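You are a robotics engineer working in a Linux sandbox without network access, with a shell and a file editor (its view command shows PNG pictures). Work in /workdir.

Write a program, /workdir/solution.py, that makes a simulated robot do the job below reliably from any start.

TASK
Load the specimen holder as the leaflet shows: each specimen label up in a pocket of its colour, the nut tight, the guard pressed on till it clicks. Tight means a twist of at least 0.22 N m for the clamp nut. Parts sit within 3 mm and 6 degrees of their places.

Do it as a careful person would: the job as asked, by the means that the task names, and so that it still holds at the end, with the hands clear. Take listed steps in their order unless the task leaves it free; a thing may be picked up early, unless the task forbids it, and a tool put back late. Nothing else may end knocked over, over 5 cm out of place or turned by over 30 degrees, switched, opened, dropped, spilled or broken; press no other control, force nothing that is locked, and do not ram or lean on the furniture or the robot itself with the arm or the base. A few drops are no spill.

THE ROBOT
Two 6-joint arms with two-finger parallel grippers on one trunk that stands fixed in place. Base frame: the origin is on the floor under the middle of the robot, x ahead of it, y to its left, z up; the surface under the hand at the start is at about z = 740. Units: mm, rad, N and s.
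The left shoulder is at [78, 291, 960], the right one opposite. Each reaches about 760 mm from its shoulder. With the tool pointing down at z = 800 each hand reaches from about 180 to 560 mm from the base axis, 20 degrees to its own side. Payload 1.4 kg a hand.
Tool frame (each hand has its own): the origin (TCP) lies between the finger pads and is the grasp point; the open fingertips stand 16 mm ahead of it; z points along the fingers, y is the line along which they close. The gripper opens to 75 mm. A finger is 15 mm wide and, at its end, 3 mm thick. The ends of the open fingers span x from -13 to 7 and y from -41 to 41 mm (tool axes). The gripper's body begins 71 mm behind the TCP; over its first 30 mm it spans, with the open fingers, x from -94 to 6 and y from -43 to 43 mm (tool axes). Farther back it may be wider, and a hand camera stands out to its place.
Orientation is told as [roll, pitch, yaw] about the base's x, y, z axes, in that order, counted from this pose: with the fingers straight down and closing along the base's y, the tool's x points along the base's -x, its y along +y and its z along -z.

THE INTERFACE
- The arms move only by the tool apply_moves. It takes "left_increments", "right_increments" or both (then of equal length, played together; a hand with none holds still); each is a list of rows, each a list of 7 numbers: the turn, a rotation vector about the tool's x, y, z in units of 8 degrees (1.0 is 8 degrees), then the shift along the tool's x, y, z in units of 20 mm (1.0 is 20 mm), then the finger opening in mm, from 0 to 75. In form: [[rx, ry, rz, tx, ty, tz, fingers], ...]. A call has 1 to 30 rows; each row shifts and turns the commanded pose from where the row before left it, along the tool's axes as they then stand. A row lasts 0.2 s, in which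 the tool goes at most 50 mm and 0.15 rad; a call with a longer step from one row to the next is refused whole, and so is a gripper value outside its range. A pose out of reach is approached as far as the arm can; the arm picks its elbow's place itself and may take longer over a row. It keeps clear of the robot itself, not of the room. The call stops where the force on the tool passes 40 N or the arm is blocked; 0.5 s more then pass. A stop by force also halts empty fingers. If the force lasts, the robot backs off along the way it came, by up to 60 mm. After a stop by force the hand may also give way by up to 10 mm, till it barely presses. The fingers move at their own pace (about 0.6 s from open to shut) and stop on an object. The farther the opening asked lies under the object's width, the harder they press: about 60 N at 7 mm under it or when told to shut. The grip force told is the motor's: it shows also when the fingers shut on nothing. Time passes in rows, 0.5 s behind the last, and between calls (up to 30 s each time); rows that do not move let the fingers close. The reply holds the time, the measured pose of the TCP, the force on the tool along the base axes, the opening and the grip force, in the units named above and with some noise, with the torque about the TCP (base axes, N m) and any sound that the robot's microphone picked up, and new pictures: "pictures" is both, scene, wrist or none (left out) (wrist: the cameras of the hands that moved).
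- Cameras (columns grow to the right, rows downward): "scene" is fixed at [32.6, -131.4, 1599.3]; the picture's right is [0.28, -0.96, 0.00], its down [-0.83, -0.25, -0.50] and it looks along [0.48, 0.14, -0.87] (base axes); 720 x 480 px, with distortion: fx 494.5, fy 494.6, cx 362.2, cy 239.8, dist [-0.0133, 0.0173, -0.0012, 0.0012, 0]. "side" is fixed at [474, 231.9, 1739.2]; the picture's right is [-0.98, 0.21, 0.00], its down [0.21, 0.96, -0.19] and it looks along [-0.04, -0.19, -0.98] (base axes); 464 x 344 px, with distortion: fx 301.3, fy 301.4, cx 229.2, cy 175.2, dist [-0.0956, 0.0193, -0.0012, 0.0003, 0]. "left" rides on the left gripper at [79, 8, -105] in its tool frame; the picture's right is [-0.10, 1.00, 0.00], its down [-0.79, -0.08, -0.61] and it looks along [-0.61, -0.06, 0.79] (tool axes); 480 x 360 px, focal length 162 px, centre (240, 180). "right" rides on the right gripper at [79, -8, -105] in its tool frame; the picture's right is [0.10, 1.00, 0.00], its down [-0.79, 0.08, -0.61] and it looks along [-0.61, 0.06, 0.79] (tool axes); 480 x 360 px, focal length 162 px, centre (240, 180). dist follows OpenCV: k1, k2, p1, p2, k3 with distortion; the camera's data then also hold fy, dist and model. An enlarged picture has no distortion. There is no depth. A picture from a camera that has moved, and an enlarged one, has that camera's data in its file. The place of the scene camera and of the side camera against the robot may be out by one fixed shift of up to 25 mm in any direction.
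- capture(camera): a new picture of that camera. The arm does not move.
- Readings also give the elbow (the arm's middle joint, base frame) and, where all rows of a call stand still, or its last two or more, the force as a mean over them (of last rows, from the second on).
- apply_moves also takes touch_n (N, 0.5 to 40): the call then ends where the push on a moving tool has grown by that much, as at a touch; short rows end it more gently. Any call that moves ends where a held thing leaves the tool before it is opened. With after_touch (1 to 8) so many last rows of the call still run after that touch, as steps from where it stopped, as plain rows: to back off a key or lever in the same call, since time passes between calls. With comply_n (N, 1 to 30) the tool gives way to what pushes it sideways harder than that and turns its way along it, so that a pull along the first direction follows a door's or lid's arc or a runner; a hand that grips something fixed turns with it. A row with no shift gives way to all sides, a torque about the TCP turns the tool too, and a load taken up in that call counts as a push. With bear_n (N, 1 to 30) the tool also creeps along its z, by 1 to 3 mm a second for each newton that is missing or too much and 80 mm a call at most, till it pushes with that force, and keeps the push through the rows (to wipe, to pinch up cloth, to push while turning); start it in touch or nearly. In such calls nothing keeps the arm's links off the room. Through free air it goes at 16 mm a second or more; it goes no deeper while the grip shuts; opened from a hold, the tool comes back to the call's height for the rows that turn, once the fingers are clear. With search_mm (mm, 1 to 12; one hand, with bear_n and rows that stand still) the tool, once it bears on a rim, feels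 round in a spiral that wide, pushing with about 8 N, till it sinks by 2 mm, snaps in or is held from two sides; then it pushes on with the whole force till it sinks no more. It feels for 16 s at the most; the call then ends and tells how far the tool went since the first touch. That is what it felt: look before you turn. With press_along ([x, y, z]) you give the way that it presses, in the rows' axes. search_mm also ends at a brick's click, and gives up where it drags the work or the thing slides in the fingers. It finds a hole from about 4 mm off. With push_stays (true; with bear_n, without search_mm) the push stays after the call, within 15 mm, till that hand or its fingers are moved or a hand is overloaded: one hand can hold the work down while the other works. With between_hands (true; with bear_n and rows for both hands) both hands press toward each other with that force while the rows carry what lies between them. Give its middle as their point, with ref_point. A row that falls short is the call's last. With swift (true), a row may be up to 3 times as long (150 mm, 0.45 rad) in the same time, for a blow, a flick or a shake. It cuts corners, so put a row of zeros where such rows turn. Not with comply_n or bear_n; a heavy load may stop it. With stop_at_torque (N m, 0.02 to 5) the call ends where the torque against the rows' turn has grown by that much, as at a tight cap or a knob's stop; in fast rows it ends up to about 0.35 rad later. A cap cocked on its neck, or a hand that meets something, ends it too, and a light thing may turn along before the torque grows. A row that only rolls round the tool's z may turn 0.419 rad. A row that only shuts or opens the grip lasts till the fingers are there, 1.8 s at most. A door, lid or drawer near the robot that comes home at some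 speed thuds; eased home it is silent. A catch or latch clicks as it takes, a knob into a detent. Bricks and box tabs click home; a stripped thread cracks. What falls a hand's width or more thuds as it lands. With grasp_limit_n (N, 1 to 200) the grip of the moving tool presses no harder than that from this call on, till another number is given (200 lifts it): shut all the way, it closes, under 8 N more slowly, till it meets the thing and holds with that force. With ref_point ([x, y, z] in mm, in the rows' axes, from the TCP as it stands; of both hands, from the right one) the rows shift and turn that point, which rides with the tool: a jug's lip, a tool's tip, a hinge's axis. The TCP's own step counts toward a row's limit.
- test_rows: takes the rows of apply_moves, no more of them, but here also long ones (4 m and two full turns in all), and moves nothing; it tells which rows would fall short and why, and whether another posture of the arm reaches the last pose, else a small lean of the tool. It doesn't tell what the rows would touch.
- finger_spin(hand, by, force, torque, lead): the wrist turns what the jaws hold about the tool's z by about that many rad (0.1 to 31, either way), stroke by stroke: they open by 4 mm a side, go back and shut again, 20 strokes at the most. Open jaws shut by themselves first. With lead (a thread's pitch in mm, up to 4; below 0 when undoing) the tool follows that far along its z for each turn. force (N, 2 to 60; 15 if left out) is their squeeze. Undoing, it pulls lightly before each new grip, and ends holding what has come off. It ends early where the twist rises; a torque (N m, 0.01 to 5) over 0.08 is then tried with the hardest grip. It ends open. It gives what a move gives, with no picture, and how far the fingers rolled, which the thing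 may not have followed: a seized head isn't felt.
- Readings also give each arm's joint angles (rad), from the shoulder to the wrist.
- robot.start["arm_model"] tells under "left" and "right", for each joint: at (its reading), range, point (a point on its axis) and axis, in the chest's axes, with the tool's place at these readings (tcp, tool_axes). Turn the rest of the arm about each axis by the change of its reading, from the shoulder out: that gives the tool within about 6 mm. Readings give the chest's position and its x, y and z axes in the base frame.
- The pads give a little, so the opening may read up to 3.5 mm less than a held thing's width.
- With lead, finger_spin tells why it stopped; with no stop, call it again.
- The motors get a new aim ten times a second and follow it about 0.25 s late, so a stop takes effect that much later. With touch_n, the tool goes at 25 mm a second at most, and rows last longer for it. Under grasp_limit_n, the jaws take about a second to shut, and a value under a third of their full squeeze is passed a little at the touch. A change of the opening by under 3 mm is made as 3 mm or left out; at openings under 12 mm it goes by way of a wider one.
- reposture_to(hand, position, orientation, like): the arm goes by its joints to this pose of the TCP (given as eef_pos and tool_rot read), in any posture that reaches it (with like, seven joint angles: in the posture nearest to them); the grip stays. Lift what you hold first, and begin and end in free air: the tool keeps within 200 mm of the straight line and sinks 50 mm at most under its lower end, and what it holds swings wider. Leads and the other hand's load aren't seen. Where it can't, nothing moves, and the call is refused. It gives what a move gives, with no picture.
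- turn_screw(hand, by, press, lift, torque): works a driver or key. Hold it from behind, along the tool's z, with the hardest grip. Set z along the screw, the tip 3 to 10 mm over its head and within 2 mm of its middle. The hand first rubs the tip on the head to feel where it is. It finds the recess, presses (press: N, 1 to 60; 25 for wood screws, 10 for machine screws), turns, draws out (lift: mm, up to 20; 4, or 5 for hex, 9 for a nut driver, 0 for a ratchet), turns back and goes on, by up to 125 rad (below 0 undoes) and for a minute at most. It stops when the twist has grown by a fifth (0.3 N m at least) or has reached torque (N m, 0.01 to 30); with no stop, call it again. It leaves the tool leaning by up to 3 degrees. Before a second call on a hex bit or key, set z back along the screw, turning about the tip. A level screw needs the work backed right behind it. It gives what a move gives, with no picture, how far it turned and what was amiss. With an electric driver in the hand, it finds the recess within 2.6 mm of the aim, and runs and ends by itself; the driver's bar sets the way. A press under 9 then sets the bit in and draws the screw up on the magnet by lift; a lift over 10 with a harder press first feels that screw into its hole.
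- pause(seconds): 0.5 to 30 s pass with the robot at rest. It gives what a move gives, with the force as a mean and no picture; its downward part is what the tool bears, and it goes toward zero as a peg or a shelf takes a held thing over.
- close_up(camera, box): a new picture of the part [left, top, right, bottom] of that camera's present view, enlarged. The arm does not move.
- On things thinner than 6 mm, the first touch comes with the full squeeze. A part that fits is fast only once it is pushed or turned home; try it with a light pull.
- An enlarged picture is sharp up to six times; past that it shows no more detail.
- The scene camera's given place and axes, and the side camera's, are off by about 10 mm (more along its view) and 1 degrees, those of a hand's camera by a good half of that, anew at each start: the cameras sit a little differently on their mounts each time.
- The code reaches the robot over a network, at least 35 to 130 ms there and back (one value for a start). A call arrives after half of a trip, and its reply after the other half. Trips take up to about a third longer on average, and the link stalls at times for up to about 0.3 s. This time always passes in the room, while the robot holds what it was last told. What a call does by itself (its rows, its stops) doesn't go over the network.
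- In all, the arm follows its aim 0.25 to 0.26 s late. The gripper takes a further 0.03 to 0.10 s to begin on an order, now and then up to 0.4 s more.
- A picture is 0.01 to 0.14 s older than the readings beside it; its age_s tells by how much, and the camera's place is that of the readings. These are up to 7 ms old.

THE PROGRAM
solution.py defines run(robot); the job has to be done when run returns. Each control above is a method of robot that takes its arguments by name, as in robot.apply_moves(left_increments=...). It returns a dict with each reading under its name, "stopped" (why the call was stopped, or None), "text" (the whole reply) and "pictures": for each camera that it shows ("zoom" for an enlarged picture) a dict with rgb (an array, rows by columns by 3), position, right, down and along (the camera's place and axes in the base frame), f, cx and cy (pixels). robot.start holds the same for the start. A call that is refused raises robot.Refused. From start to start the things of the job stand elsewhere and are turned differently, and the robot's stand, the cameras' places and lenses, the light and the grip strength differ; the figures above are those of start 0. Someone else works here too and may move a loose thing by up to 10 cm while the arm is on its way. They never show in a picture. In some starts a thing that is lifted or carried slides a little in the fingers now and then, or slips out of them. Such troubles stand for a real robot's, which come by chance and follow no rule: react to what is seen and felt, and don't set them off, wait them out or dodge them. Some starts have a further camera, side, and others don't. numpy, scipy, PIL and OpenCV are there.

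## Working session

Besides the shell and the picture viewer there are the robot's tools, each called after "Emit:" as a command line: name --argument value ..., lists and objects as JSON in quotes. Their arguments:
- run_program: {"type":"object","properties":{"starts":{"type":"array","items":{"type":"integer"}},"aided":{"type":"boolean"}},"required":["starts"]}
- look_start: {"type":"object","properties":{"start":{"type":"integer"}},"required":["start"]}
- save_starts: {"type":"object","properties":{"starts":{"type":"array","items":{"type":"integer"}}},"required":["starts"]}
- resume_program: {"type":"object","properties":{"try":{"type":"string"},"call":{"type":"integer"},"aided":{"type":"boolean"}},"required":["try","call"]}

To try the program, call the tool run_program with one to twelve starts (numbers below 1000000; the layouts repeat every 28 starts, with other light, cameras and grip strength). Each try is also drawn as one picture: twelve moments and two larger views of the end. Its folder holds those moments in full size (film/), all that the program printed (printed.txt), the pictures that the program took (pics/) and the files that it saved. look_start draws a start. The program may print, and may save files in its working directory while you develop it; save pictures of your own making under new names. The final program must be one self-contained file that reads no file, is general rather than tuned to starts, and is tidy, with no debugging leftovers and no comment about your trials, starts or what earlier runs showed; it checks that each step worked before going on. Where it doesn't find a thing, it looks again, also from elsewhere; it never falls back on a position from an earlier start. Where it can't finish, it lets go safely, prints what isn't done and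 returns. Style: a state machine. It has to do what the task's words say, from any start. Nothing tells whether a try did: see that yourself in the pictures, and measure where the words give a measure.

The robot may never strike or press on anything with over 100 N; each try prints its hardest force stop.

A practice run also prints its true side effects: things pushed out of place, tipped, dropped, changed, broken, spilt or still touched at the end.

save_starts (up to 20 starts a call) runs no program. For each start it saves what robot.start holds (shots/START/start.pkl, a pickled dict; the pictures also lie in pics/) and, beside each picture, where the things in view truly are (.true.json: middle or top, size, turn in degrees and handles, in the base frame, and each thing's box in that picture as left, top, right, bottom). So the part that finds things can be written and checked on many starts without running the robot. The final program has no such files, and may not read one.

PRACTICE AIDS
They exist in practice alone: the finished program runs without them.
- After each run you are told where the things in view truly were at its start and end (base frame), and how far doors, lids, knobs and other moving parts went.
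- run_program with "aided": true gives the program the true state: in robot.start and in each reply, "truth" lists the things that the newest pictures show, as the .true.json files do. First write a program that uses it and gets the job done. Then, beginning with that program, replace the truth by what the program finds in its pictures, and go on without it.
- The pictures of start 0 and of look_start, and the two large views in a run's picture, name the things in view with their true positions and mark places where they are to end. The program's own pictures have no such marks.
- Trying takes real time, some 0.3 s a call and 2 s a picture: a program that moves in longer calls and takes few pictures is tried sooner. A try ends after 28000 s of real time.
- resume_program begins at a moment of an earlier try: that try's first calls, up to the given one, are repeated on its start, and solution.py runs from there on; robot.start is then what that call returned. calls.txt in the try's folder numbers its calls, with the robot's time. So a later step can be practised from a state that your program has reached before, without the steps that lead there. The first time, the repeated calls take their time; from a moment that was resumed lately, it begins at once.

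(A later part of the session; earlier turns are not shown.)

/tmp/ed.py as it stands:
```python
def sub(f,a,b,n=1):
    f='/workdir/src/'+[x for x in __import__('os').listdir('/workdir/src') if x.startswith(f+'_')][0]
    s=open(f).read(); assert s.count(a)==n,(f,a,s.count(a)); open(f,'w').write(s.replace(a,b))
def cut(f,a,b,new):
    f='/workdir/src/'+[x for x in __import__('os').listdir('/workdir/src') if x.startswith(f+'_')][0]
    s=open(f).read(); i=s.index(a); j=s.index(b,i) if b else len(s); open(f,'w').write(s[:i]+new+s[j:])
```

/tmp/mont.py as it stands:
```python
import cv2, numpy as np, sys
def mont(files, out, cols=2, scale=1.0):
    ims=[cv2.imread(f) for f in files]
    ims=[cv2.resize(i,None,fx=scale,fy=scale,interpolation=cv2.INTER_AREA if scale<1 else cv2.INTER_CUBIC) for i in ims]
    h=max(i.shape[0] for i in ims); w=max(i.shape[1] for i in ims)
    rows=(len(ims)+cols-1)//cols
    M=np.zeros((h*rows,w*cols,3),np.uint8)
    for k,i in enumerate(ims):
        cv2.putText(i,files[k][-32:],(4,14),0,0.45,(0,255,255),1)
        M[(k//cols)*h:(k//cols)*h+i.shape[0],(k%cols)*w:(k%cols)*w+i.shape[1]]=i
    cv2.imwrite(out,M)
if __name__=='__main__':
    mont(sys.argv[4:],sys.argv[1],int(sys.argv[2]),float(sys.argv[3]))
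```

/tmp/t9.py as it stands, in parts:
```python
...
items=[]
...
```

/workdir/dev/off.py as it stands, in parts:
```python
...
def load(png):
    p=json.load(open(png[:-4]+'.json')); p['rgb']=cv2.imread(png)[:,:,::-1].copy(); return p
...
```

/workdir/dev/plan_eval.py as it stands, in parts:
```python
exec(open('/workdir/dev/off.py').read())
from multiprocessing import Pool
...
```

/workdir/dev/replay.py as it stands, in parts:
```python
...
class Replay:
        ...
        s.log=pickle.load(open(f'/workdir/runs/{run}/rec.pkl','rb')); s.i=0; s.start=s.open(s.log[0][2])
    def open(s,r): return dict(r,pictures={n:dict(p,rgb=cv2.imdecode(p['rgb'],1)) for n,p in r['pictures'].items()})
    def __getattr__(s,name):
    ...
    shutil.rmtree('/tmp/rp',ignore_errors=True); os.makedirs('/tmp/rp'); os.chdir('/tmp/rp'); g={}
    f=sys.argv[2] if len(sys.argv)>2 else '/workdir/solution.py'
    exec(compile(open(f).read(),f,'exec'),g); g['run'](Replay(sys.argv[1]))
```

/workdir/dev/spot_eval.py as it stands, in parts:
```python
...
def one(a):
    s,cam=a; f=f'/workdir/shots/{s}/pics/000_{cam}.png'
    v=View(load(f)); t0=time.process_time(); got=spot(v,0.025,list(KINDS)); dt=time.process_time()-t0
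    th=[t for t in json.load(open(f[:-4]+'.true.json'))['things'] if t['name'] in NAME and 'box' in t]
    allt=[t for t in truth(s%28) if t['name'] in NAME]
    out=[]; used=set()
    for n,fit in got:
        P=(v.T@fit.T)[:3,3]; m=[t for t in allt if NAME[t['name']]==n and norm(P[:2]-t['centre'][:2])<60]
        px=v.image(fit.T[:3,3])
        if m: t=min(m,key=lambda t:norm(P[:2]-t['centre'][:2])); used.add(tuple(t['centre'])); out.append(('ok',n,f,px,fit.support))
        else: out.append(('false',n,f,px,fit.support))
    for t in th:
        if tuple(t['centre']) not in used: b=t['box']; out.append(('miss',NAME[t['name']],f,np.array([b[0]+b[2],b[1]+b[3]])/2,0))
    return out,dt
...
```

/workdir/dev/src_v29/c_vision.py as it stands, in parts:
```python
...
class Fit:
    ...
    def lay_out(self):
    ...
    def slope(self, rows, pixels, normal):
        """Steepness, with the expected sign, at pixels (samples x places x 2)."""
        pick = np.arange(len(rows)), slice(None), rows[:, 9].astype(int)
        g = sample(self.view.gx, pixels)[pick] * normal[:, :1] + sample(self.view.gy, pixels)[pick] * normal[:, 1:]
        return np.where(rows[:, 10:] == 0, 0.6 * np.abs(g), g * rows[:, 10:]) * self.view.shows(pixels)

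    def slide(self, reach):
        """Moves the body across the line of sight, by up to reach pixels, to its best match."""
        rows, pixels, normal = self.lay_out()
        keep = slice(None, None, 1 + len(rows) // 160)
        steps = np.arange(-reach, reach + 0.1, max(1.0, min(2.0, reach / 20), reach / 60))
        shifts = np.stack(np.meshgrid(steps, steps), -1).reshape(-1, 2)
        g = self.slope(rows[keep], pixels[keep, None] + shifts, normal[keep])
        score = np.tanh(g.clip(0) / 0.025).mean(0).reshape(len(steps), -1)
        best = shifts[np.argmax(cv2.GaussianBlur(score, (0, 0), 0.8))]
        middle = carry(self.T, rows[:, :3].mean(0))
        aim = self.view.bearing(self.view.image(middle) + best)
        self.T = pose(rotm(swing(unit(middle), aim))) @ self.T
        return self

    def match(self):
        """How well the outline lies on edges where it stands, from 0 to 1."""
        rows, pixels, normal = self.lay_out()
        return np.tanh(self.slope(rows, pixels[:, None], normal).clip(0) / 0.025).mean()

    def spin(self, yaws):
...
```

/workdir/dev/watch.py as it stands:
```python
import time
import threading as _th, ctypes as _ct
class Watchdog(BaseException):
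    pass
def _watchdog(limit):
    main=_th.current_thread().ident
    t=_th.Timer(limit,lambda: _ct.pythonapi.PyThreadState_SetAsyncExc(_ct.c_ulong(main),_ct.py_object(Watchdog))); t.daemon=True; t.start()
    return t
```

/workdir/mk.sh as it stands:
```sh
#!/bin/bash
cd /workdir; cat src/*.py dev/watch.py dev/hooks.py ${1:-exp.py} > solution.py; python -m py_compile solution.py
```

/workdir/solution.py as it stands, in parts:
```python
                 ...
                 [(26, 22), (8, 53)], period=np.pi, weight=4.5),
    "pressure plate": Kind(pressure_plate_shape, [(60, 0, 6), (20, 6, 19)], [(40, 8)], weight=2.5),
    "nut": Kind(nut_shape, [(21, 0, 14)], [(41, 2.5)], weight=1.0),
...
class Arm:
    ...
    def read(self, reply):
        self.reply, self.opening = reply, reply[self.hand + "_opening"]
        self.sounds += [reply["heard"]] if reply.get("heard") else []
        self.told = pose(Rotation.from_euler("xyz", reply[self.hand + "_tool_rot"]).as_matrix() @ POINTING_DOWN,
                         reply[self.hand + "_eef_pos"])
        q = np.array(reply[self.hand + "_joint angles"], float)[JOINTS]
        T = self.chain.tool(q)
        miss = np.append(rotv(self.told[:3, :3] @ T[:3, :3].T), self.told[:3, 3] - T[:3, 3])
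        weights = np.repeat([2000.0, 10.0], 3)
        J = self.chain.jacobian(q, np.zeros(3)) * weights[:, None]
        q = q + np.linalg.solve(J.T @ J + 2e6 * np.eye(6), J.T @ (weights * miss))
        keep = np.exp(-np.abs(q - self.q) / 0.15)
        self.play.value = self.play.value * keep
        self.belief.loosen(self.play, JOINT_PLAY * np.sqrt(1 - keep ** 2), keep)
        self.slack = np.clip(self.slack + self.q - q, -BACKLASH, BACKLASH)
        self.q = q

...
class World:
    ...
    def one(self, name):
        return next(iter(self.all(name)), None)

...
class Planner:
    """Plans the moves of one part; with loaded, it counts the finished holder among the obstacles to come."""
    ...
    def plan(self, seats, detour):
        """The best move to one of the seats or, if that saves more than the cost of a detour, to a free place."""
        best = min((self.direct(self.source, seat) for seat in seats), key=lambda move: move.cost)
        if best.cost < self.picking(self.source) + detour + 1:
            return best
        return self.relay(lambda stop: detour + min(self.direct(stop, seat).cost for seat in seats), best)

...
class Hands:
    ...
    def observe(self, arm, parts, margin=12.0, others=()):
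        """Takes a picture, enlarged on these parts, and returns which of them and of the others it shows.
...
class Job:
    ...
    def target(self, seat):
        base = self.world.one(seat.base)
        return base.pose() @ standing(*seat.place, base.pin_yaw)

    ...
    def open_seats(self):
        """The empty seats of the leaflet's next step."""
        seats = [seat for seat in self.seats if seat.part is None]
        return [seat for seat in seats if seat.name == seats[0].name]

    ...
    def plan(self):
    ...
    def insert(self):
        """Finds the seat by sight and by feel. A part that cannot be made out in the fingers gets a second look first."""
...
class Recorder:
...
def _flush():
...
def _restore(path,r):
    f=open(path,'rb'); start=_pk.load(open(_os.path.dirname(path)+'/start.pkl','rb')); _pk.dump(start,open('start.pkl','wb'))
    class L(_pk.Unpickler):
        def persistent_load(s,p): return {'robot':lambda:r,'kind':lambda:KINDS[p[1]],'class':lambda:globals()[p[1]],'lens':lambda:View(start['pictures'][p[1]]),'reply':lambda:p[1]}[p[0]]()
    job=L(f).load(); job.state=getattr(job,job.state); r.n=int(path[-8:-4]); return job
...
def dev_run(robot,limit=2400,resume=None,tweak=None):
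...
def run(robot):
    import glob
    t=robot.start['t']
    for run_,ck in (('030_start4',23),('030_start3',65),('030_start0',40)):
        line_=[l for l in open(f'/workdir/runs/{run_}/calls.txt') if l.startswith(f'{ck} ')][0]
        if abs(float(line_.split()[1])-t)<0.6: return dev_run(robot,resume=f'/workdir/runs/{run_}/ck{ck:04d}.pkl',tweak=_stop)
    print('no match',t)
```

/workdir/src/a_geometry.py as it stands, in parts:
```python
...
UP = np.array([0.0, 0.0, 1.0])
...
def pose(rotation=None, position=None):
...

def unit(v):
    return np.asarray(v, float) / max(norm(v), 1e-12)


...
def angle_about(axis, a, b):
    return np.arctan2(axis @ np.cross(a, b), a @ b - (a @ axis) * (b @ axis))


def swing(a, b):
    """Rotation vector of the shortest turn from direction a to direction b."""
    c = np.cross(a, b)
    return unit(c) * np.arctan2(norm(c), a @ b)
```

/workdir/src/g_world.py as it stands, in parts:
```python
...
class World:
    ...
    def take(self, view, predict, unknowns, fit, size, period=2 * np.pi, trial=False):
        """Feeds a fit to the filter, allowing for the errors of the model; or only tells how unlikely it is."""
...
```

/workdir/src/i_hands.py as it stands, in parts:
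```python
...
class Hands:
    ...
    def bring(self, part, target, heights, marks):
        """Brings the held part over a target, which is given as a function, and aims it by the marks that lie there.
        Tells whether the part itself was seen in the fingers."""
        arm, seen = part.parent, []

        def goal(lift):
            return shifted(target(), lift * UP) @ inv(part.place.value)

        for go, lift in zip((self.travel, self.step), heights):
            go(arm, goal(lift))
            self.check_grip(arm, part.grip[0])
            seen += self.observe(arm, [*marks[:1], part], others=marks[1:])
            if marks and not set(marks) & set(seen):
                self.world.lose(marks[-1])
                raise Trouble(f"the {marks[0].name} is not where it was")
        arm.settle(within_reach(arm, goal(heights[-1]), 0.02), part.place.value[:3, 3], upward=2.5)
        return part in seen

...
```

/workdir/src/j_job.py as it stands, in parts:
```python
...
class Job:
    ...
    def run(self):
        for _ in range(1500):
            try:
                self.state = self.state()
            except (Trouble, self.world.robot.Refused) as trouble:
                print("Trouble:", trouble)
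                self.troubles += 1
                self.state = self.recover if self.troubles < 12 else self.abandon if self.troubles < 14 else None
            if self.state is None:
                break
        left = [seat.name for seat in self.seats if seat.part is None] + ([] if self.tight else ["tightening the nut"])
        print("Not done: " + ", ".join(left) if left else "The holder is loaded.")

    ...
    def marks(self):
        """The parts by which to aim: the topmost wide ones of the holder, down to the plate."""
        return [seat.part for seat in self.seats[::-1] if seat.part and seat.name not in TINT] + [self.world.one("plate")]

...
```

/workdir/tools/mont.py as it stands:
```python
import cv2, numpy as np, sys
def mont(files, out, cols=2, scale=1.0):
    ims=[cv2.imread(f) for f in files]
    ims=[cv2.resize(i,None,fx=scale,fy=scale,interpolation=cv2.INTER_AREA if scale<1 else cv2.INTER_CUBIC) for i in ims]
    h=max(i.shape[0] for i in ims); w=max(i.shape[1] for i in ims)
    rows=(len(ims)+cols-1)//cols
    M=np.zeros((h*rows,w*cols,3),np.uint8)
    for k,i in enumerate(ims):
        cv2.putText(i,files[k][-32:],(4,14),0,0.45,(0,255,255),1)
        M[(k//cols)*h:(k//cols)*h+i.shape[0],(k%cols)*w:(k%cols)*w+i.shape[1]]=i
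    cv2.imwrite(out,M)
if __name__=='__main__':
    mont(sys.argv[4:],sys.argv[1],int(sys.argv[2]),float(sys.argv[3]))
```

```bash
cd /workdir; cat dev/replay.py; cat > exp.py <<'E'
def run(robot):
    dev_run(robot)
E
./mk.sh; cat > /tmp/f1.py <<'E'
# test measure on recorded pictures from a checkpoint
import sys,os,pickle,cProfile,pstats
sys.path.insert(0,'/workdir/dev'); from replay import Replay
os.makedirs('/tmp/f1',exist_ok=True); os.chdir('/tmp/f1')
exec(compile(open('/workdir/solution.py').read(),'solution.py','exec'))
run_='030_start3'; log=pickle.load(open(f'/workdir/runs/{run_}/rec.pkl','rb'))
def reply(n):
    c=dict(log[n][2]); c['pictures']={k:dict(p,rgb=cv2.imdecode(p['rgb'],1)) for k,p in c['pictures'].items()}; return c
class Fake:
    Refused=Exception; start=reply(0); n=0
    def close_up(s,**k): return reply(s.n)
for ck,n in ((320,322),(329,332),(340,342),(349,352),(360,362),(381,383),(390,392)):
    r=Recorder(Fake()); job=_restore(f'/workdir/runs/{run_}/ck{ck:04d}.pkl',r); w=job.world
    w.cleared=[np.c_[c,0*c[:,0]] for c in w.cleared[1:]]
    hand=log[n][1]['camera']; arm=w.arms[hand]
    for k in range(ck+1,n):
        if hand+'_eef_pos' in log[k][2]: arm.read(log[k][2])
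    r.robot.n=n; r.n=n-1; p=w.one('pressure plate'); t0=time.process_time()
    job.hands.observe(arm,[p],35.); print('   ',p.pose()[:3,3],np.degrees(swing(UP,p.pose()[:3,2])),f'{time.process_time()-t0:.1f}s')
_flush()
pr=cProfile.Profile(); pr.enable(); P=Planner(w,p); m=P.plan([job.target(job.open_seats()[0])],6); pr.disable(); print(m.cost,m.final,m.tilt)
pstats.Stats(pr).sort_stats('tottime').print_stats(12)
E
grep -n "^import\|^from" src/a_geometry.py dev/watch.py; python /tmp/f1.py 2>&1 | cut -c1-150
```

```text
# python dev/replay.py RUN [solution]: replays a recorded try through solution.py; overlays go to /tmp/rp
import pickle,sys,os,cv2,shutil
class Replay:
    class Refused(Exception): pass
    def __init__(s,run):
        s.log=pickle.load(open(f'/workdir/runs/{run}/rec.pkl','rb')); s.i=0; s.start=s.open(s.log[0][2])
    def open(s,r): return dict(r,pictures={n:dict(p,rgb=cv2.imdecode(p['rgb'],1)) for n,p in r['pictures'].items()})
    def __getattr__(s,name):
        def call(**k):
            s.i+=1
            if s.i>=len(s.log) or s.log[s.i][0]!=name: raise SystemExit(f'replay diverged at call {s.i}: {name}')
            return s.open(s.log[s.i][2])
        return call
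if __name__=='__main__':
    shutil.rmtree('/tmp/rp',ignore_errors=True); os.makedirs('/tmp/rp'); os.chdir('/tmp/rp'); g={}
    f=sys.argv[2] if len(sys.argv)>2 else '/workdir/solution.py'
    exec(compile(open(f).read(),f,'exec'),g); g['run'](Replay(sys.argv[1]))
src/a_geometry.py:1:from collections import namedtuple
src/a_geometry.py:2:from itertools import product
src/a_geometry.py:4:import cv2
src/a_geometry.py:5:import numpy as np
src/a_geometry.py:6:from scipy.optimize import linear_sum_assignment
src/a_geometry.py:7:from scipy.spatial.transform import Rotation
dev/watch.py:1:import time
dev/watch.py:2:import threading as _th, ctypes as _ct
  [322] pressure plate: sup 0.96 n 112 chi 677 moved [-1.6 -1.5 14.4]
    [422.    7.4 754.1] [12.5 -4.2  0. ] 0.6s
  [332] pressure plate: sup 0.87 n 116 chi 616 moved [-1.2 -1.2 13.9]
    [421.4   7.1 753.6] [12.5 -4.   0. ] 0.5s
  [342] pressure plate: sup 0.97 n 116 chi 677 moved [-2.2 -0.1 14.6]
    [421.4   8.5 754.4] [12.7 -4.   0. ] 0.4s
  [352] pressure plate: sup 0.90 n 116 chi 607 moved [-0.7 -1.2 13.8]
    [422.2   7.1 753.5] [12.5 -4.   0. ] 0.5s
  [362] pressure plate: sup 0.96 n 106 chi 618 moved [-1.6 -0.5 14.7]
    [421.3   7.6 754.7] [12.6 -3.9  0. ] 0.5s
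  [383] pressure plate: sup 0.97 n 110 chi 646 moved [-3.3  2.4 12.5]
    [419.   10.5 752.4] [13.  -4.2  0. ] 0.5s
  [392] pressure plate: sup 1.00 n 105 chi 597 moved [-1.2 -0.8 14.3]
    [420.9   4.9 754.5] [12.4 -3.9  0. ] 0.4s
4.2481864782004095 True 0.5235987755982988
         863896 function calls (861872 primitive calls) in 1.930 seconds

   Ordered by: internal time
   List reduced from 152 to 12 due to restriction <12>

   ncalls  tottime  percall  cumtime  percall filename:lineno(function)
     1030    0.343    0.000    0.669    0.001 solution.py:1326(gaps)
    13338    0.222    0.000    0.227    0.000 solution.py:40(carry)
    36847    0.142    0.000    0.142    0.000 {method 'reduce' of 'numpy.ufunc' objects}
    11503    0.119    0.000    0.119    0.000 {Rodrigues}
     2052    0.114    0.000    1.468    0.001 solution.py:1339(strain)
     2052    0.105    0.000    0.488    0.000 solution.py:597(solve)
     2052    0.041    0.000    0.441    0.000 solution.py:1284(hold_pose)
    10298    0.024    0.000    0.069    0.000 solution.py:27(pose)
```

```bash
cd /workdir; sed -i 's/np\.cross(/cross(/g' src/*.py; python - <<'E'
exec(open('/tmp/ed.py').read())
sub('a','def unit(v):','''def cross(a, b):
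    a, b = np.asarray(a), np.asarray(b)
    return a[..., NEXT] * b[..., LAST] - a[..., LAST] * b[..., NEXT]


def unit(v):''')
E
sed -n 1,24p src/a_geometry.py; sed -i 's/spot(v,0.025,list(KINDS))/spot(v,0.025)/' dev/spot_eval.py
```

```text
from collections import namedtuple
from itertools import product

import cv2
import numpy as np
from scipy.optimize import linear_sum_assignment
from scipy.spatial.transform import Rotation

# ----------------------------------------------------------------------------
# Geometry helpers (mm, rad; poses are 4 x 4 matrices)
# ----------------------------------------------------------------------------

UP = np.array([0.0, 0.0, 1.0])
POINTING_DOWN = np.diag([-1.0, 1.0, -1.0])
rad = np.radians
norm = np.linalg.norm


def rotm(vector):
    return cv2.Rodrigues(np.asarray(vector, float))[0]


def rotv(matrix):
    return Rotation.from_matrix(matrix).as_rotvec()
```

```bash
cd /workdir; python - <<'E'
exec(open('/tmp/ed.py').read())
sub('a','''    a, b = np.asarray(a), np.asarray(b)
    return a[..., NEXT] * b[..., LAST] - a[..., LAST] * b[..., NEXT]
''','''    """Like numpy's, but much quicker on small arrays."""
    a, b, i, j = np.asarray(a), np.asarray(b), (1, 2, 0), (2, 0, 1)
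    return a.take(i, -1) * b.take(j, -1) - a.take(j, -1) * b.take(i, -1)
''')
E
./mk.sh; python /tmp/f1.py 2>&1 | cut -c1-150 | sed -n '1,2p;15,16p'; time python dev/spot_eval.py
```

```text
  [322] pressure plate: sup 0.96 n 112 chi 677 moved [-1.6 -1.5 14.4]
    [422.    7.4 754.1] [12.5 -4.2  0. ] 0.6s
4.2481864782004095 True 0.5235987755982988
         398288 function calls (396264 primitive calls) in 1.548 seconds
time 1.86241317265
plate [76, 4, 10] support ok p5 0.78
disc [69, 11, 0] support ok p5 0.56
pressure plate [55, 25, 2] support ok p5 0.63
nut [69, 7, 3] support ok p5 0.72
guard [56, 21, 14] support ok p5 1.0
black [133, 22, 2] support ok p5 1.0
green [150, 7, 3] support ok p5 0.81
red [137, 8, 2] support ok p5 0.77
real	1m22.891s
user	2m32.361s
sys	0m1.527s
```

View /tmp/m1.png

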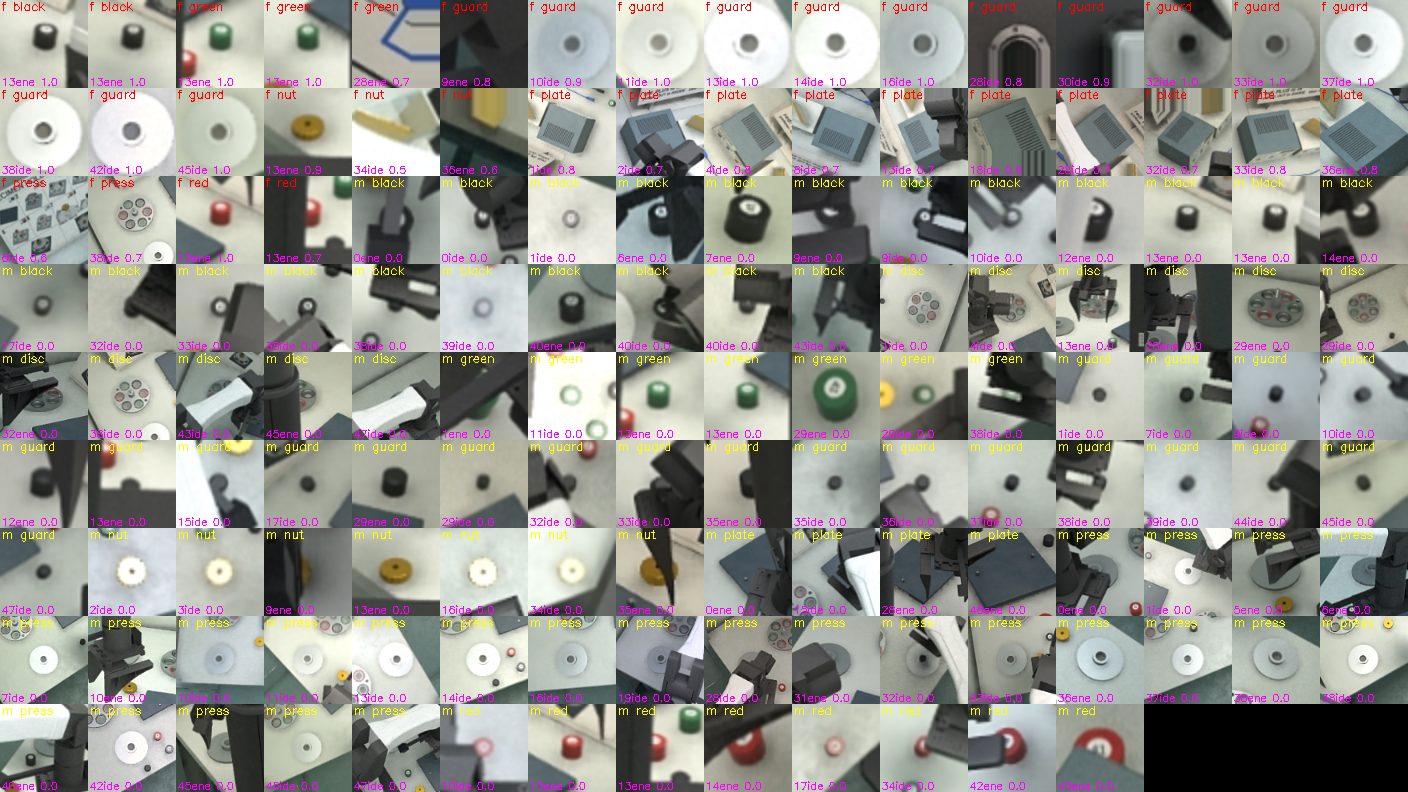

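Emit:
run_program --starts '[5,7,8,10]'

```text
start 5: the program ran to its end; ended at 219 s after 108 calls; force stops 0; side effects: sh mount is still touched; sh mount does not stay where it was left; picture: runs/034_start5/film.png
truly, at the start (base frame, mm): loading plate middle [561.0, 2.0, 753.0], turned -62.0 degrees; holder disc middle [626.0, 306.0, 774.0], turned -89.0 degrees; black specimen middle [477.0, 184.0, 752.0], turned -88.0 degrees; green specimen middle [623.0, -231.0, 752.0], turned 80.0 degrees; red specimen middle [371.0, -78.0, 752.0], turned 174.0 degrees; black specimen middle [380.0, 23.0, 752.0], turned 47.0 degrees; green specimen middle [586.0, -152.0, 752.0], turned -162.0 degrees; red specimen middle [342.0, 88.0, 752.0], turned -12.0 degrees; pressure plate middle [421.0, 345.0, 749.0], turned 177.0 degrees; clamp nut middle [402.0, 235.0, 747.0], turned -162.0 degrees; thread guard middle [443.0, -190.0, 750.0], turned -76.0 degrees; red plug middle [360.0, -353.0, 747.0], turned 90.0 degrees; yellow plug middle [412.0, -473.0, 747.0], turned 90.0 degrees; black plug middle [464.0, -373.0, 747.0], turned 90.0 degrees; blue plug middle [516.0, -403.0, 747.0], turned 90.0 degrees; rectifier middle [675.0, -435.0, 791.0], turned -90.0 degrees
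truly, at the end (base frame, mm): loading plate middle [561.0, 2.0, 753.0], turned -62.0 degrees; holder disc middle [562.0, 2.0, 791.0], turned -62.0 degrees; black specimen middle [538.0, 47.0, 772.0], turned -109.0 degrees; green specimen middle [512.0, 3.0, 772.0], turned 128.0 degrees; red specimen middle [371.0, -78.0, 752.0], turned 174.0 degrees; black specimen middle [585.0, -42.0, 772.0], turned 66.0 degrees; green specimen middle [611.0, 2.0, 785.0], turned -173.0 degrees; red specimen middle [342.0, 88.0, 752.0], turned -12.0 degrees; pressure plate middle [421.0, 345.0, 749.0], turned 177.0 degrees; clamp nut middle [402.0, 235.0, 747.0], turned -162.0 degrees; thread guard middle [443.0, -190.0, 750.0], turned -76.0 degrees; leaflet middle [849.0, 41.0, 873.0], turned -91.0 degrees; black plug middle [464.0, -373.0, 747.0], turned 90.0 degrees; blue plug middle [516.0, -403.0, 747.0], turned 90.0 degrees; red plug middle [360.0, -353.0, 747.0], turned 90.0 degrees; rectifier middle [675.0, -435.0, 791.0], turned -90.0 degrees
CRASH .py", line 2081, in _
    T0=inv(view.camera.pose())@part.pose(); _D['last']=None; ok=old(self,view,part,*a,**k); f=_D['took'] if ok else _D['last']
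                                                                ~~~^^^^^^^^^^^^^^^^^^^^^^^
  File "solution.py", line 1185, in measure
    fit = self.fit_from(view, part, expected @ step, 1.5 * doubt + np.diag(extra) ** 2)
  File "solution.py", line 1167, in fit_from
    fit = Fit(view, self.outline_of(part), T).slide(2.5 * spread + 2)
  File "solution.py", line 340, in slide
    g = self.slope(rows[keep], pixels[keep, None] + shifts, normal[keep])
  File "solution.py", line 331, in slope
    g = sample(self.view.gx, pixels)[pick] * normal[:, :1] + sample(self.view.gy, pixels)[pick] * normal[:, 1:]
        ~~~~~~^^^^^^^^^^^^^^^^^^^^^^
  File "solution.py", line 247, in sample
    return cv2.remap(layers, pixels[..., 0], pixels[..., 1], cv2.INTER_LINEAR, borderMode=cv2.BORDER_REPLICATE)
           ~~~~~~~~~^^^^^^^^^^^^^^^^^^^^^^^^^^^^^^^^^^^^^^^^^^^^^^^^^^^^^^^^^^^^^^^^^^^^^^^^^^^^^^^^^^^^^^^^^^^
cv2.error: OpenCV(4.12.0) /io/opencv/modules/imgproc/src/imgwarp.cpp:1703: error: (-215:Assertion failed) !_map1.empty() in function 'remap'



cv2.error: OpenCV(4.12.0) /io/opencv/modules/imgproc/src/imgwarp.cpp:1703: error: (-215:Assertion failed) !_map1.empty() in function 'remap'
calls 108 t 219 cpu 36

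start 7: the program ran to its end; ended at 832 s after 391 calls; force stops 0; side effects: none; picture: runs/034_start7/film.png
truly, at the start (base frame, mm): loading plate middle [513.0, -60.0, 753.0], turned -135.0 degrees; holder disc middle [720.0, 82.0, 774.0], turned -134.0 degrees; black specimen middle [544.0, -364.0, 752.0], turned -11.0 degrees; green specimen middle [454.0, -190.0, 752.0], turned 153.0 degrees; red specimen middle [365.0, -108.0, 752.0], turned -74.0 degrees; black specimen middle [369.0, -195.0, 752.0], turned 5.0 degrees; green specimen middle [518.0, -258.0, 752.0], turned -153.0 degrees; red specimen middle [316.0, 52.0, 752.0], turned -31.0 degrees; pressure plate middle [564.0, 208.0, 749.0], turned 35.0 degrees; clamp nut middle [629.0, -141.0, 747.0], turned 160.0 degrees; thread guard middle [418.0, 99.0, 750.0], turned -61.0 degrees; black plug middle [170.0, -274.0, 747.0], turned 45.0 degrees; blue plug middle [186.0, -332.0, 747.0], turned 45.0 degrees; rectifier middle [276.0, -467.0, 791.0], turned -135.0 degrees
truly, at the end (base frame, mm): loading plate middle [513.0, -60.0, 753.0], turned -135.0 degrees; holder disc middle [513.0, -60.0, 791.0], turned -136.0 degrees; black specimen middle [548.0, -25.0, 772.0], turned 123.0 degrees; green specimen middle [525.0, -109.0, 772.0], turned 107.0 degrees; red specimen middle [464.0, -47.0, 772.0], turned -119.0 degrees; black specimen middle [477.0, -96.0, 772.0], turned 19.0 degrees; green specimen middle [500.0, -12.0, 772.0], turned -79.0 degrees; red specimen middle [561.0, -74.0, 772.0], turned -95.0 degrees; pressure plate middle [513.0, -61.0, 793.0], turned -20.0 degrees; clamp nut middle [513.0, -60.0, 810.0], turned 140.0 degrees; thread guard middle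 [513.0, -60.0, 829.0], turned -86.0 degrees; blue plug middle [186.0, -332.0, 747.0], turned 45.0 degrees; black plug middle [170.0, -274.0, 747.0], turned 45.0 degrees; rectifier middle [276.0, -467.0, 791.0], turned -135.0 degrees; hull cell middle [117.0, -598.0, 811.0], turned -135.0 degrees
The holder is loaded.
calls 391 t 832 cpu 70

start 8: the program ran to its end; ended at 1116 s after 520 calls; force stops 0; side effects: none; picture: runs/034_start8/film.png
truly, at the start (base frame, mm): loading plate middle [583.0, -60.0, 753.0], turned -135.0 degrees; holder disc middle [776.0, 44.0, 774.0], turned 151.0 degrees; black specimen middle [449.0, 74.0, 752.0], turned 180.0 degrees; green specimen middle [671.0, -161.0, 752.0], turned 134.0 degrees; red specimen middle [480.0, -339.0, 752.0], turned 25.0 degrees; black specimen middle [543.0, -218.0, 752.0], turned 96.0 degrees; green specimen middle [338.0, -148.0, 752.0], turned -22.0 degrees; red specimen middle [409.0, -272.0, 752.0], turned 79.0 degrees; pressure plate middle [628.0, 214.0, 749.0], turned 58.0 degrees; clamp nut middle [550.0, 125.0, 747.0], turned -117.0 degrees; thread guard middle [420.0, -71.0, 750.0], turned 164.0 degrees; black plug middle [241.0, -274.0, 747.0], turned 45.0 degrees; blue plug middle [257.0, -332.0, 747.0], turned 45.0 degrees; red plug middle [182.0, -186.0, 747.0], turned 45.0 degrees; rectifier middle [346.0, -467.0, 791.0], turned -135.0 degrees; hull cell middle [187.0, -598.0, 811.0], turned -135.0 degrees
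truly, at the end (base frame, mm): loading plate middle [583.0, -60.0, 753.0], turned -135.0 degrees; holder disc middle [583.0, -60.0, 791.0], turned 44.0 degrees; black specimen middle [548.0, -95.0, 772.0], turned 175.0 degrees; green specimen middle [596.0, -108.0, 772.0], turned 168.0 degrees; red specimen middle [536.0, -46.0, 772.0], turned 140.0 degrees; black specimen middle [620.0, -25.0, 772.0], turned 123.0 degrees; green specimen middle [571.0, -12.0, 772.0], turned 2.0 degrees; red specimen middle [632.0, -74.0, 772.0], turned 133.0 degrees; pressure plate middle [584.0, -60.0, 793.0], turned 11.0 degrees; clamp nut middle [583.0, -60.0, 810.0], turned -175.0 degrees; thread guard middle [583.0, -60.0, 829.0], turned 159.0 degrees; black plug middle [241.0, -274.0, 747.0], turned 45.0 degrees; blue plug middle [257.0, -332.0, 747.0], turned 45.0 degrees; rectifier middle [346.0, -467.0, 791.0], turned -135.0 degrees; red plug middle [182.0, -186.0, 747.0], turned 45.0 degrees; hull cell middle [187.0, -598.0, 811.0], turned -135.0 degrees
Trouble: the black does not go in
Trouble: the pressure plate does not go in
Trouble: the nut does not go in
The holder is loaded.
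calls 520 t 1116 cpu 88

start 10: the program ran to its end; ended at 973 s after 476 calls; force stops 0; side effects: none; picture: runs/034_start10/film.png
truly, at the start (base frame, mm): loading plate middle [567.0, -139.0, 753.0], turned 46.0 degrees; holder disc middle [734.0, 43.0, 774.0], turned 84.0 degrees; black specimen middle [361.0, -164.0, 752.0], turned 171.0 degrees; green specimen middle [486.0, -283.0, 752.0], turned -91.0 degrees; red specimen middle [264.0, -73.0, 752.0], turned -53.0 degrees; black specimen middle [334.0, -251.0, 752.0], turned 129.0 degrees; green specimen middle [379.0, 48.0, 752.0], turned -136.0 degrees; red specimen middle [409.0, -437.0, 752.0], turned -71.0 degrees; pressure plate middle [592.0, 190.0, 749.0], turned 177.0 degrees; clamp nut middle [533.0, 22.0, 747.0], turned -126.0 degrees; thread guard middle [260.0, -288.0, 750.0], turned 16.0 degrees; black plug middle [170.0, -344.0, 747.0], turned 45.0 degrees; blue plug middle [186.0, -402.0, 747.0], turned 45.0 degrees; rectifier middle [276.0, -537.0, 791.0], turned -135.0 degrees; leaflet middle [760.0, -268.0, 873.0], turned -132.0 degrees
truly, at the end (base frame, mm): loading plate middle [567.0, -139.0, 753.0], turned 46.0 degrees; holder disc middle [567.0, -140.0, 791.0], turned 46.0 degrees; black specimen middle [532.0, -176.0, 772.0], turned -174.0 degrees; green specimen middle [580.0, -188.0, 772.0], turned -25.0 degrees; red specimen middle [519.0, -127.0, 772.0], turned -117.0 degrees; black specimen middle [601.0, -104.0, 772.0], turned -155.0 degrees; green specimen middle [553.0, -92.0, 772.0], turned 139.0 degrees; red specimen middle [615.0, -152.0, 772.0], turned 15.0 degrees; pressure plate middle [567.0, -140.0, 793.0], turned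 87.0 degrees; clamp nut middle [567.0, -140.0, 810.0], turned -179.0 degrees; thread guard middle [567.0, -140.0, 829.0], turned 23.0 degrees; black plug middle [170.0, -344.0, 747.0], turned 45.0 degrees; blue plug middle [186.0, -402.0, 747.0], turned 45.0 degrees; rectifier middle [276.0, -537.0, 791.0], turned -135.0 degrees; hull cell middle [117.0, -668.0, 811.0], turned -135.0 degrees
Trouble: the right arm was stopped: stopped in row 6 (right hand): the held thing left the tool; the commanded pose is now the measured one
The holder is loaded.
calls 476 t 973 cpu 100
```

```bash
cd /workdir; python dev/brief.py 034
```

```text
034_start5 disL35 blaL25 taps2 blaR35 taps2 greR30 greR40 <<CRASH .py", line 2081, in _>> <<cv2.error: OpenCV(4.12.0) /io/opencv/modules/imgproc/src/imgwarp.cpp:1703: error: (-215:As>>
034_start7 dis>L55 disL40 taps4 blaR5 blaR30 greR10 greR15 redR15 redR25 taps5 preL30 taps2 nutR30 nutR30 nut:turns 6.28 z 46.4 twists [0.13, 0.03, 0.07, 0.12, 0.19, 0.33, 0.44] last 0.7 guaR20 NF [381] disc: sup 0.00 n 4 [385] heard: snap <<The holder is loaded.>>
034_start8 draL dis>L50 disR25 blaR20  [84] black(held): chi 56 moved [-6.1 -4.4 4.3] taps6 <<Trouble: the black does not go in>>  [98] black(held): chi 37 moved [ 5.9 4.2 -3.6] blaR35 taps2 greL35 greR40 taps2 redR30 redR35 preL40 taps6 <<Trouble: the pressure plate does not go in>> nutR40 taps6 <<Trouble: the nut does not go in>> nutR45 nut:turns 6.29 z 46.3 twists [0.25, 0.36] last 0.56 guaR30 NF [502] disc: sup 0.73 n 11 NF [504] disc: sup 0.00 n 1 NF [504] plate: sup 0.00 n 8 taps2 [513] heard: snap [513]blocked <<The holder is loaded.>>
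034_start10 dis>L63 disR20 blaR15 blaR25 greR25 taps3 greR25 redR15 redR30 pre>L20 preR20 [205]SLIP preR20 nutR25 taps3 nutR40 nut:turns 6.38 z 46.4 twists [0.11, 0.22, 0.33, 0.48] last 0.77 gua>R-10 guaR20 NF [466] disc: sup 0.00 n 5 NF [466] plate: sup 0.93 n 14 [470] heard: snap <<The holder is loaded.>>
```

```bash
cd /workdir; grep -E "^\s+\[(8[0-9]|9[0-9]|10[0-3])\]" runs/034_start8/log.txt | cut -c1-130; tail -22 runs/034_start5/log.txt | head -8 | cut -c1-140; python tools/mont.py /tmp/m.png 3 0.62 runs/034_start8/o082.jpg runs/034_start8/o084.jpg runs/034_start8/o098.jpg runs/034_start5/o106.jpg runs/034_start5/o108.jpg && echo ok
```

```text
  [82] disc: sup 0.94 n 173 chi 2 moved [-1.3  1.6  0.3]
  [82] black(held): sup 0.95 n 63 chi 0 moved [0.1 0.1 0.2]
  [82] plate: sup 1.00 n 70 chi 1 moved [ 0.1  0.3 -0.4]
  [84] disc: sup 0.92 n 131 chi 18 moved [ 1.4 -1.7  0.8]
  [84] black(held): sup 0.87 n 61 chi 56 moved [-6.1 -4.4  4.3]
  [84] plate: sup 0.98 n 54 chi 1 moved [ 0.2 -0.2  0. ]
  [88] settle [-6.7 -6.3  2.6] 2.7deg -> [-4.  -1.3 -0.5] 2.1deg in 4
  [89] pressed (): off [ 0.6  1.2 10.2] lean 0.2 F [ 3.3 -0.1  8.7]
  [90] pressed (): off [ 0.3  1.7 10.3] lean 0.5 F [1.6 0.5 7.4]
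  [91] pressed (): off [ 2.3  3.7 11.4] lean 0.8 F [-0.3  0.1  5.5]
  [92] pressed (): off [ 2.6  3.5 10.6] lean 0.6 F [2.1 1.  9.1]
  [93] pressed (): off [ 1.5  2.  10. ] lean 0.4 F [2.1 0.7 8.2]
  [94] pressed (): off [ 2.9  0.7 11.3] lean 0.4 F [4.7 1.3 9.6]
  [98] disc: sup 0.96 n 205 chi 0 moved [ 0.4 -0.2  0.7]
  [98] black(held): sup 1.00 n 63 chi 37 moved [ 5.9  4.2 -3.6]
  [98] plate: sup 1.00 n 80 chi 0 moved [ 0.2  0.2 -0.1]
  [100] disc: sup 0.94 n 146 chi 1 moved [-0.4 -0.5 -0.4]
  [100] black(held): sup 0.71 n 63 chi 0 moved [ 0.   0.  -0.1]
  [100] plate: sup 1.00 n 57 chi 0 moved [ 0.  0. -0.]
  [106] disc: sup 0.95 n 179 chi 1 moved [ 1.2 -0.7  1. ]
  [106] green(held): sup 0.95 n 40 chi 0 moved [ 0.2  0.2 -0. ]
  [106] plate: sup 1.00 n 54 chi 1 moved [ 0.3 -0.1 -0.1]
  [108] disc: sup 0.94 n 186 chi 0 moved [-0.2 -0.2 -0. ]
CRASH .py", line 2081, in _
    T0=inv(view.camera.pose())@part.pose(); _D['last']=None; ok=old(self,view,part,*a,**k); f=_D['took'] if ok else _D['last']
                                                                ~~~^^^^^^^^^^^^^^^^^^^^^^^
  File "solution.py", line 1185, in measure
ok
```

View /tmp/m.png

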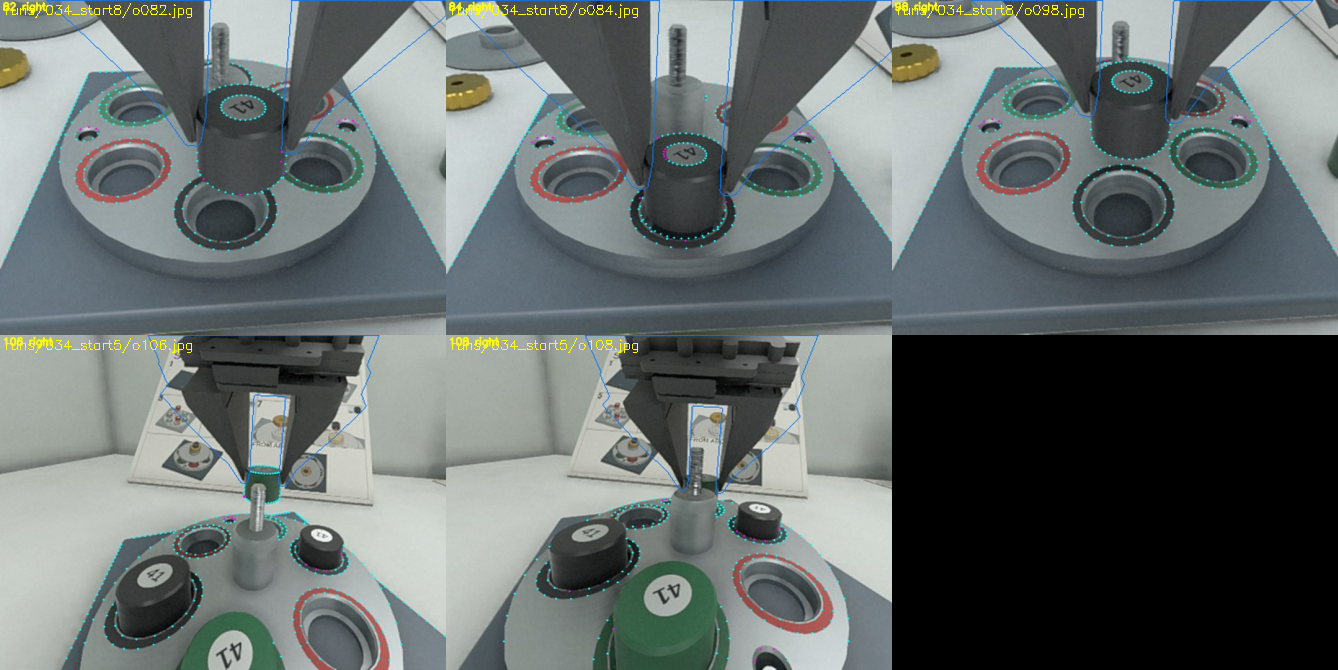

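```bash
cd /workdir; cat dev/watch.py; python - <<'E'
exec(open('/tmp/ed.py').read())
sub('c','''        rows, pixels, normal = self.lay_out()
        keep = slice(''','''        rows, pixels, normal = self.lay_out()
        if len(rows) < 10:
            return self
        keep = slice(''')
sub('c','''        return np.tanh(self.slope(rows, pixels[:, None], normal).clip(0) / 0.025).mean()
''','''        return np.tanh(self.slope(rows, pixels[:, None], normal).clip(0) / 0.025).mean() if len(rows) else 0.0
''')
sub('i','''            seen += self.observe(arm, [*marks[:1], part], others=marks[1:])
''','''            wanted = marks[:1] + [part] * (part not in seen)
            seen += self.observe(arm, wanted, others=marks[1:]) if wanted else []
''')
sub('j','''            except (Trouble, self.world.robot.Refused) as trouble:
''','''            except (Trouble, self.world.robot.Refused, cv2.error, ValueError) as trouble:
''')
E
grep -E "^\s+\[(2[3-9][0-9])\]|^PICK (pre|nut)|^Trouble" runs/034_start8/log.txt | awk '/PICK pre/{p=1} p' | cut -c1-130 | head -70
```

```text
import time
import threading as _th, ctypes as _ct
class Watchdog(BaseException):
    pass
def _watchdog(limit):
    main=_th.current_thread().ident
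    t=_th.Timer(limit,lambda: _ct.pythonapi.PyThreadState_SetAsyncExc(_ct.c_ulong(main),_ct.py_object(Watchdog))); t.daemon=True; t.start()
    return t
PICK pressure plate [623.7 212.7] left grip (40, 8) tilt 40 az 10 cost 8.4 final True t 492
  [233] disc: sup 0.94 n 172 chi 2 moved [ 2.1 -0.2  2.5]
  [233] pressure plate(held): sup 0.97 n 94 chi 0 moved [ 0.   0.  -0.4]
  [233] plate: sup 0.98 n 85 chi 1 moved [ 0.2 -0.3 -0.1]
  [235] disc: sup 0.88 n 113 chi 1 moved [-0.3  0.5 -0.6]
  [235] pressure plate(held): sup 0.94 n 93 chi 0 moved [ 0. -0. -0.]
  [235] plate: sup 1.00 n 44 chi 0 moved [ 0.  -0.1 -0.1]
  [239] settle [ 1.  -2.5  7.1] 1.1deg -> [ 0.9 -0.3 -4.2] 0.5deg in 4
  [240] pressed (): off [ 3.3 -2.8  7.2] lean 1.2 F [-1.6  0.1  1.9]
  [241] pressed (): off [ 2.7 -3.1  6.5] lean 1.0 F [ 0.4 -1.1  2.1]
  [242] pressed (): off [ 2.3 -2.6  6. ] lean 1.0 F [-0.1 -0.6  1.4]
  [243] pressed (): off [ 2.6 -2.5  5.7] lean 1.1 F [-0.6 -0.2  1.1]
  [244] pressed (): off [ 3.5 -1.5  7.5] lean 0.9 F [ 0.8 -0.5  1. ]
  [245] pressed (): off [2.9 0.4 6.8] lean 1.0 F [0.9 0.1 1.1]
Trouble: the pressure plate does not go in
  [250] disc: sup 0.95 n 169 chi 3 moved [-0.1 -1.4  0.7]
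  [250] pressure plate(held): sup 0.96 n 94 chi 0 moved [ 0. -0. -0.]
  [250] plate: sup 0.94 n 83 chi 1 moved [ 0.1 -0.3 -0.2]
  [252] disc: sup 0.88 n 111 chi 0 moved [-0.4  0.1 -0.1]
  [252] pressure plate(held): sup 0.94 n 93 chi 0 moved [-0.  0. -0.]
  [252] plate: sup 1.00 n 44 chi 0 moved [ 0. -0. -0.]
  [254] settle [ 2.5 -1.3  4.7] 0.5deg -> [-0.  -0.1  1.7] 0.5deg in 2
  [255] pressed (): off [ 0.2 -0.9  4.1] lean 0.3 F [-3.1  2.5  0.9]
  [256] pressed (4.0,): off [-0.7  0.3 -1.1] lean 0.3 F [ 1.7 -0.8  8. ]
  [261] disc: sup 0.91 n 79 chi 1 moved [ 0.2 -0.6  0.5]
  [261] pressure plate: sup 0.86 n 111 chi 0 moved [ 0.2 -0.5 -0.1]
PICK nut [548.6 124.5] right grip (41, 2.5) tilt 40 az 40 cost 8.0 final True t 583
  [265] nut: sup 1.00 n 84 chi 1 moved [-0.4  1.2  1.1]
  [267] nut: sup 0.91 n 85 chi 2 moved [-0.7 -0.3  0.4]
  [267] settle [ 2.6 -1.4  0.3] 0.4deg
  [269] settle [-0.   1.6  3.6] 0.5deg -> [-1.   0.1 -1.6] 0.2deg in 1
  [272] pressure plate: sup 0.83 n 111 chi 2 moved [0.6 1.6 1.3]
  [272] nut(held): sup 0.99 n 71 chi 0 moved [ 0. -0. -0.]
  [272] disc: sup 0.97 n 60 chi 0 moved [-0.2  0.2  0. ]
  [272] plate: sup 1.00 n 50 chi 0 moved [-0.   0.1 -0. ]
  [274] pressure plate: sup 0.81 n 111 chi 1 moved [-0.3 -0.2 -0.7]
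  [274] nut(held): sup 0.94 n 71 chi 1 moved [0.  0.1 0. ]
  [274] disc: sup 0.96 n 67 chi 0 moved [ 0.  -0.  -0.1]
  [274] plate: sup 1.00 n 45 chi 0 moved [ 0.  0. -0.]
  [278] settle [-0.4 -0.9  1.3] 0.3deg -> [-1.  -0.4 -0.8] 0.5deg in 4
  [279] pressed (): off [1.4 3.4 8.1] lean 1.0 F [-3.8 -2.3  2.5]
  [280] pressed (): off [2.4 4.3 8.1] lean 0.9 F [0.6 0.7 2.5]
  [281] pressed (): off [2.2 4.8 6.6] lean 0.9 F [0.4 0.8 3.2]
  [282] pressed (): off [2.1 5.1 7. ] lean 1.0 F [0.3 0.9 2.7]
  [283] pressed (): off [0.5 3.9 6.7] lean 0.8 F [0.3 0.5 2.7]
  [284] pressed (): off [1.6 3.5 7. ] lean 1.2 F [0.3 1.2 3.2]
Trouble: the nut does not go in
  [288] pressure plate: sup 0.86 n 110 chi 5 moved [ 0.8 -1.2  0.2]
  [288] nut(held): sup 0.99 n 70 chi 0 moved [ 0.1  0.  -0. ]
  [288] disc: sup 0.95 n 60 chi 0 moved [ 0.1 -0.2  0. ]
  [288] plate: sup 1.00 n 50 chi 0 moved [ 0.1  0.  -0. ]
  [290] pressure plate: sup 0.79 n 111 chi 0 moved [ 0.1 -0.1 -0.1]
  [290] nut(held): sup 0.94 n 71 chi 0 moved [ 0.  0. -0.]
  [290] disc: sup 0.95 n 65 chi 0 moved [-0. -0.  0.]
  [290] plate: sup 1.00 n 45 chi 0 moved [ 0.  0. -0.]
  [291] settle [-1.2  1.   0.4] 0.2deg -> [-0.6  0.4  0.3] 0.1deg in 1
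  [292] pressed (): off [-0.3  0.2  3.3] lean 0.3 F [0.4 0.5 1.6]
  [293] pressed (4.0,): off [-0.9  0.1 -0.5] lean 0.1 F [-2.2 -1.4  6.1]
  [298] pressure plate: sup 0.81 n 74 chi 2 moved [-0.   0.7  0.7]
  [298] nut: sup 0.97 n 79 chi 1 moved [-0.2  0.3  0.6]
PICK nut [582.  -60.5] right grip (41, 4.0) tilt 45 az 81 cost 0.0 final True t 669
```

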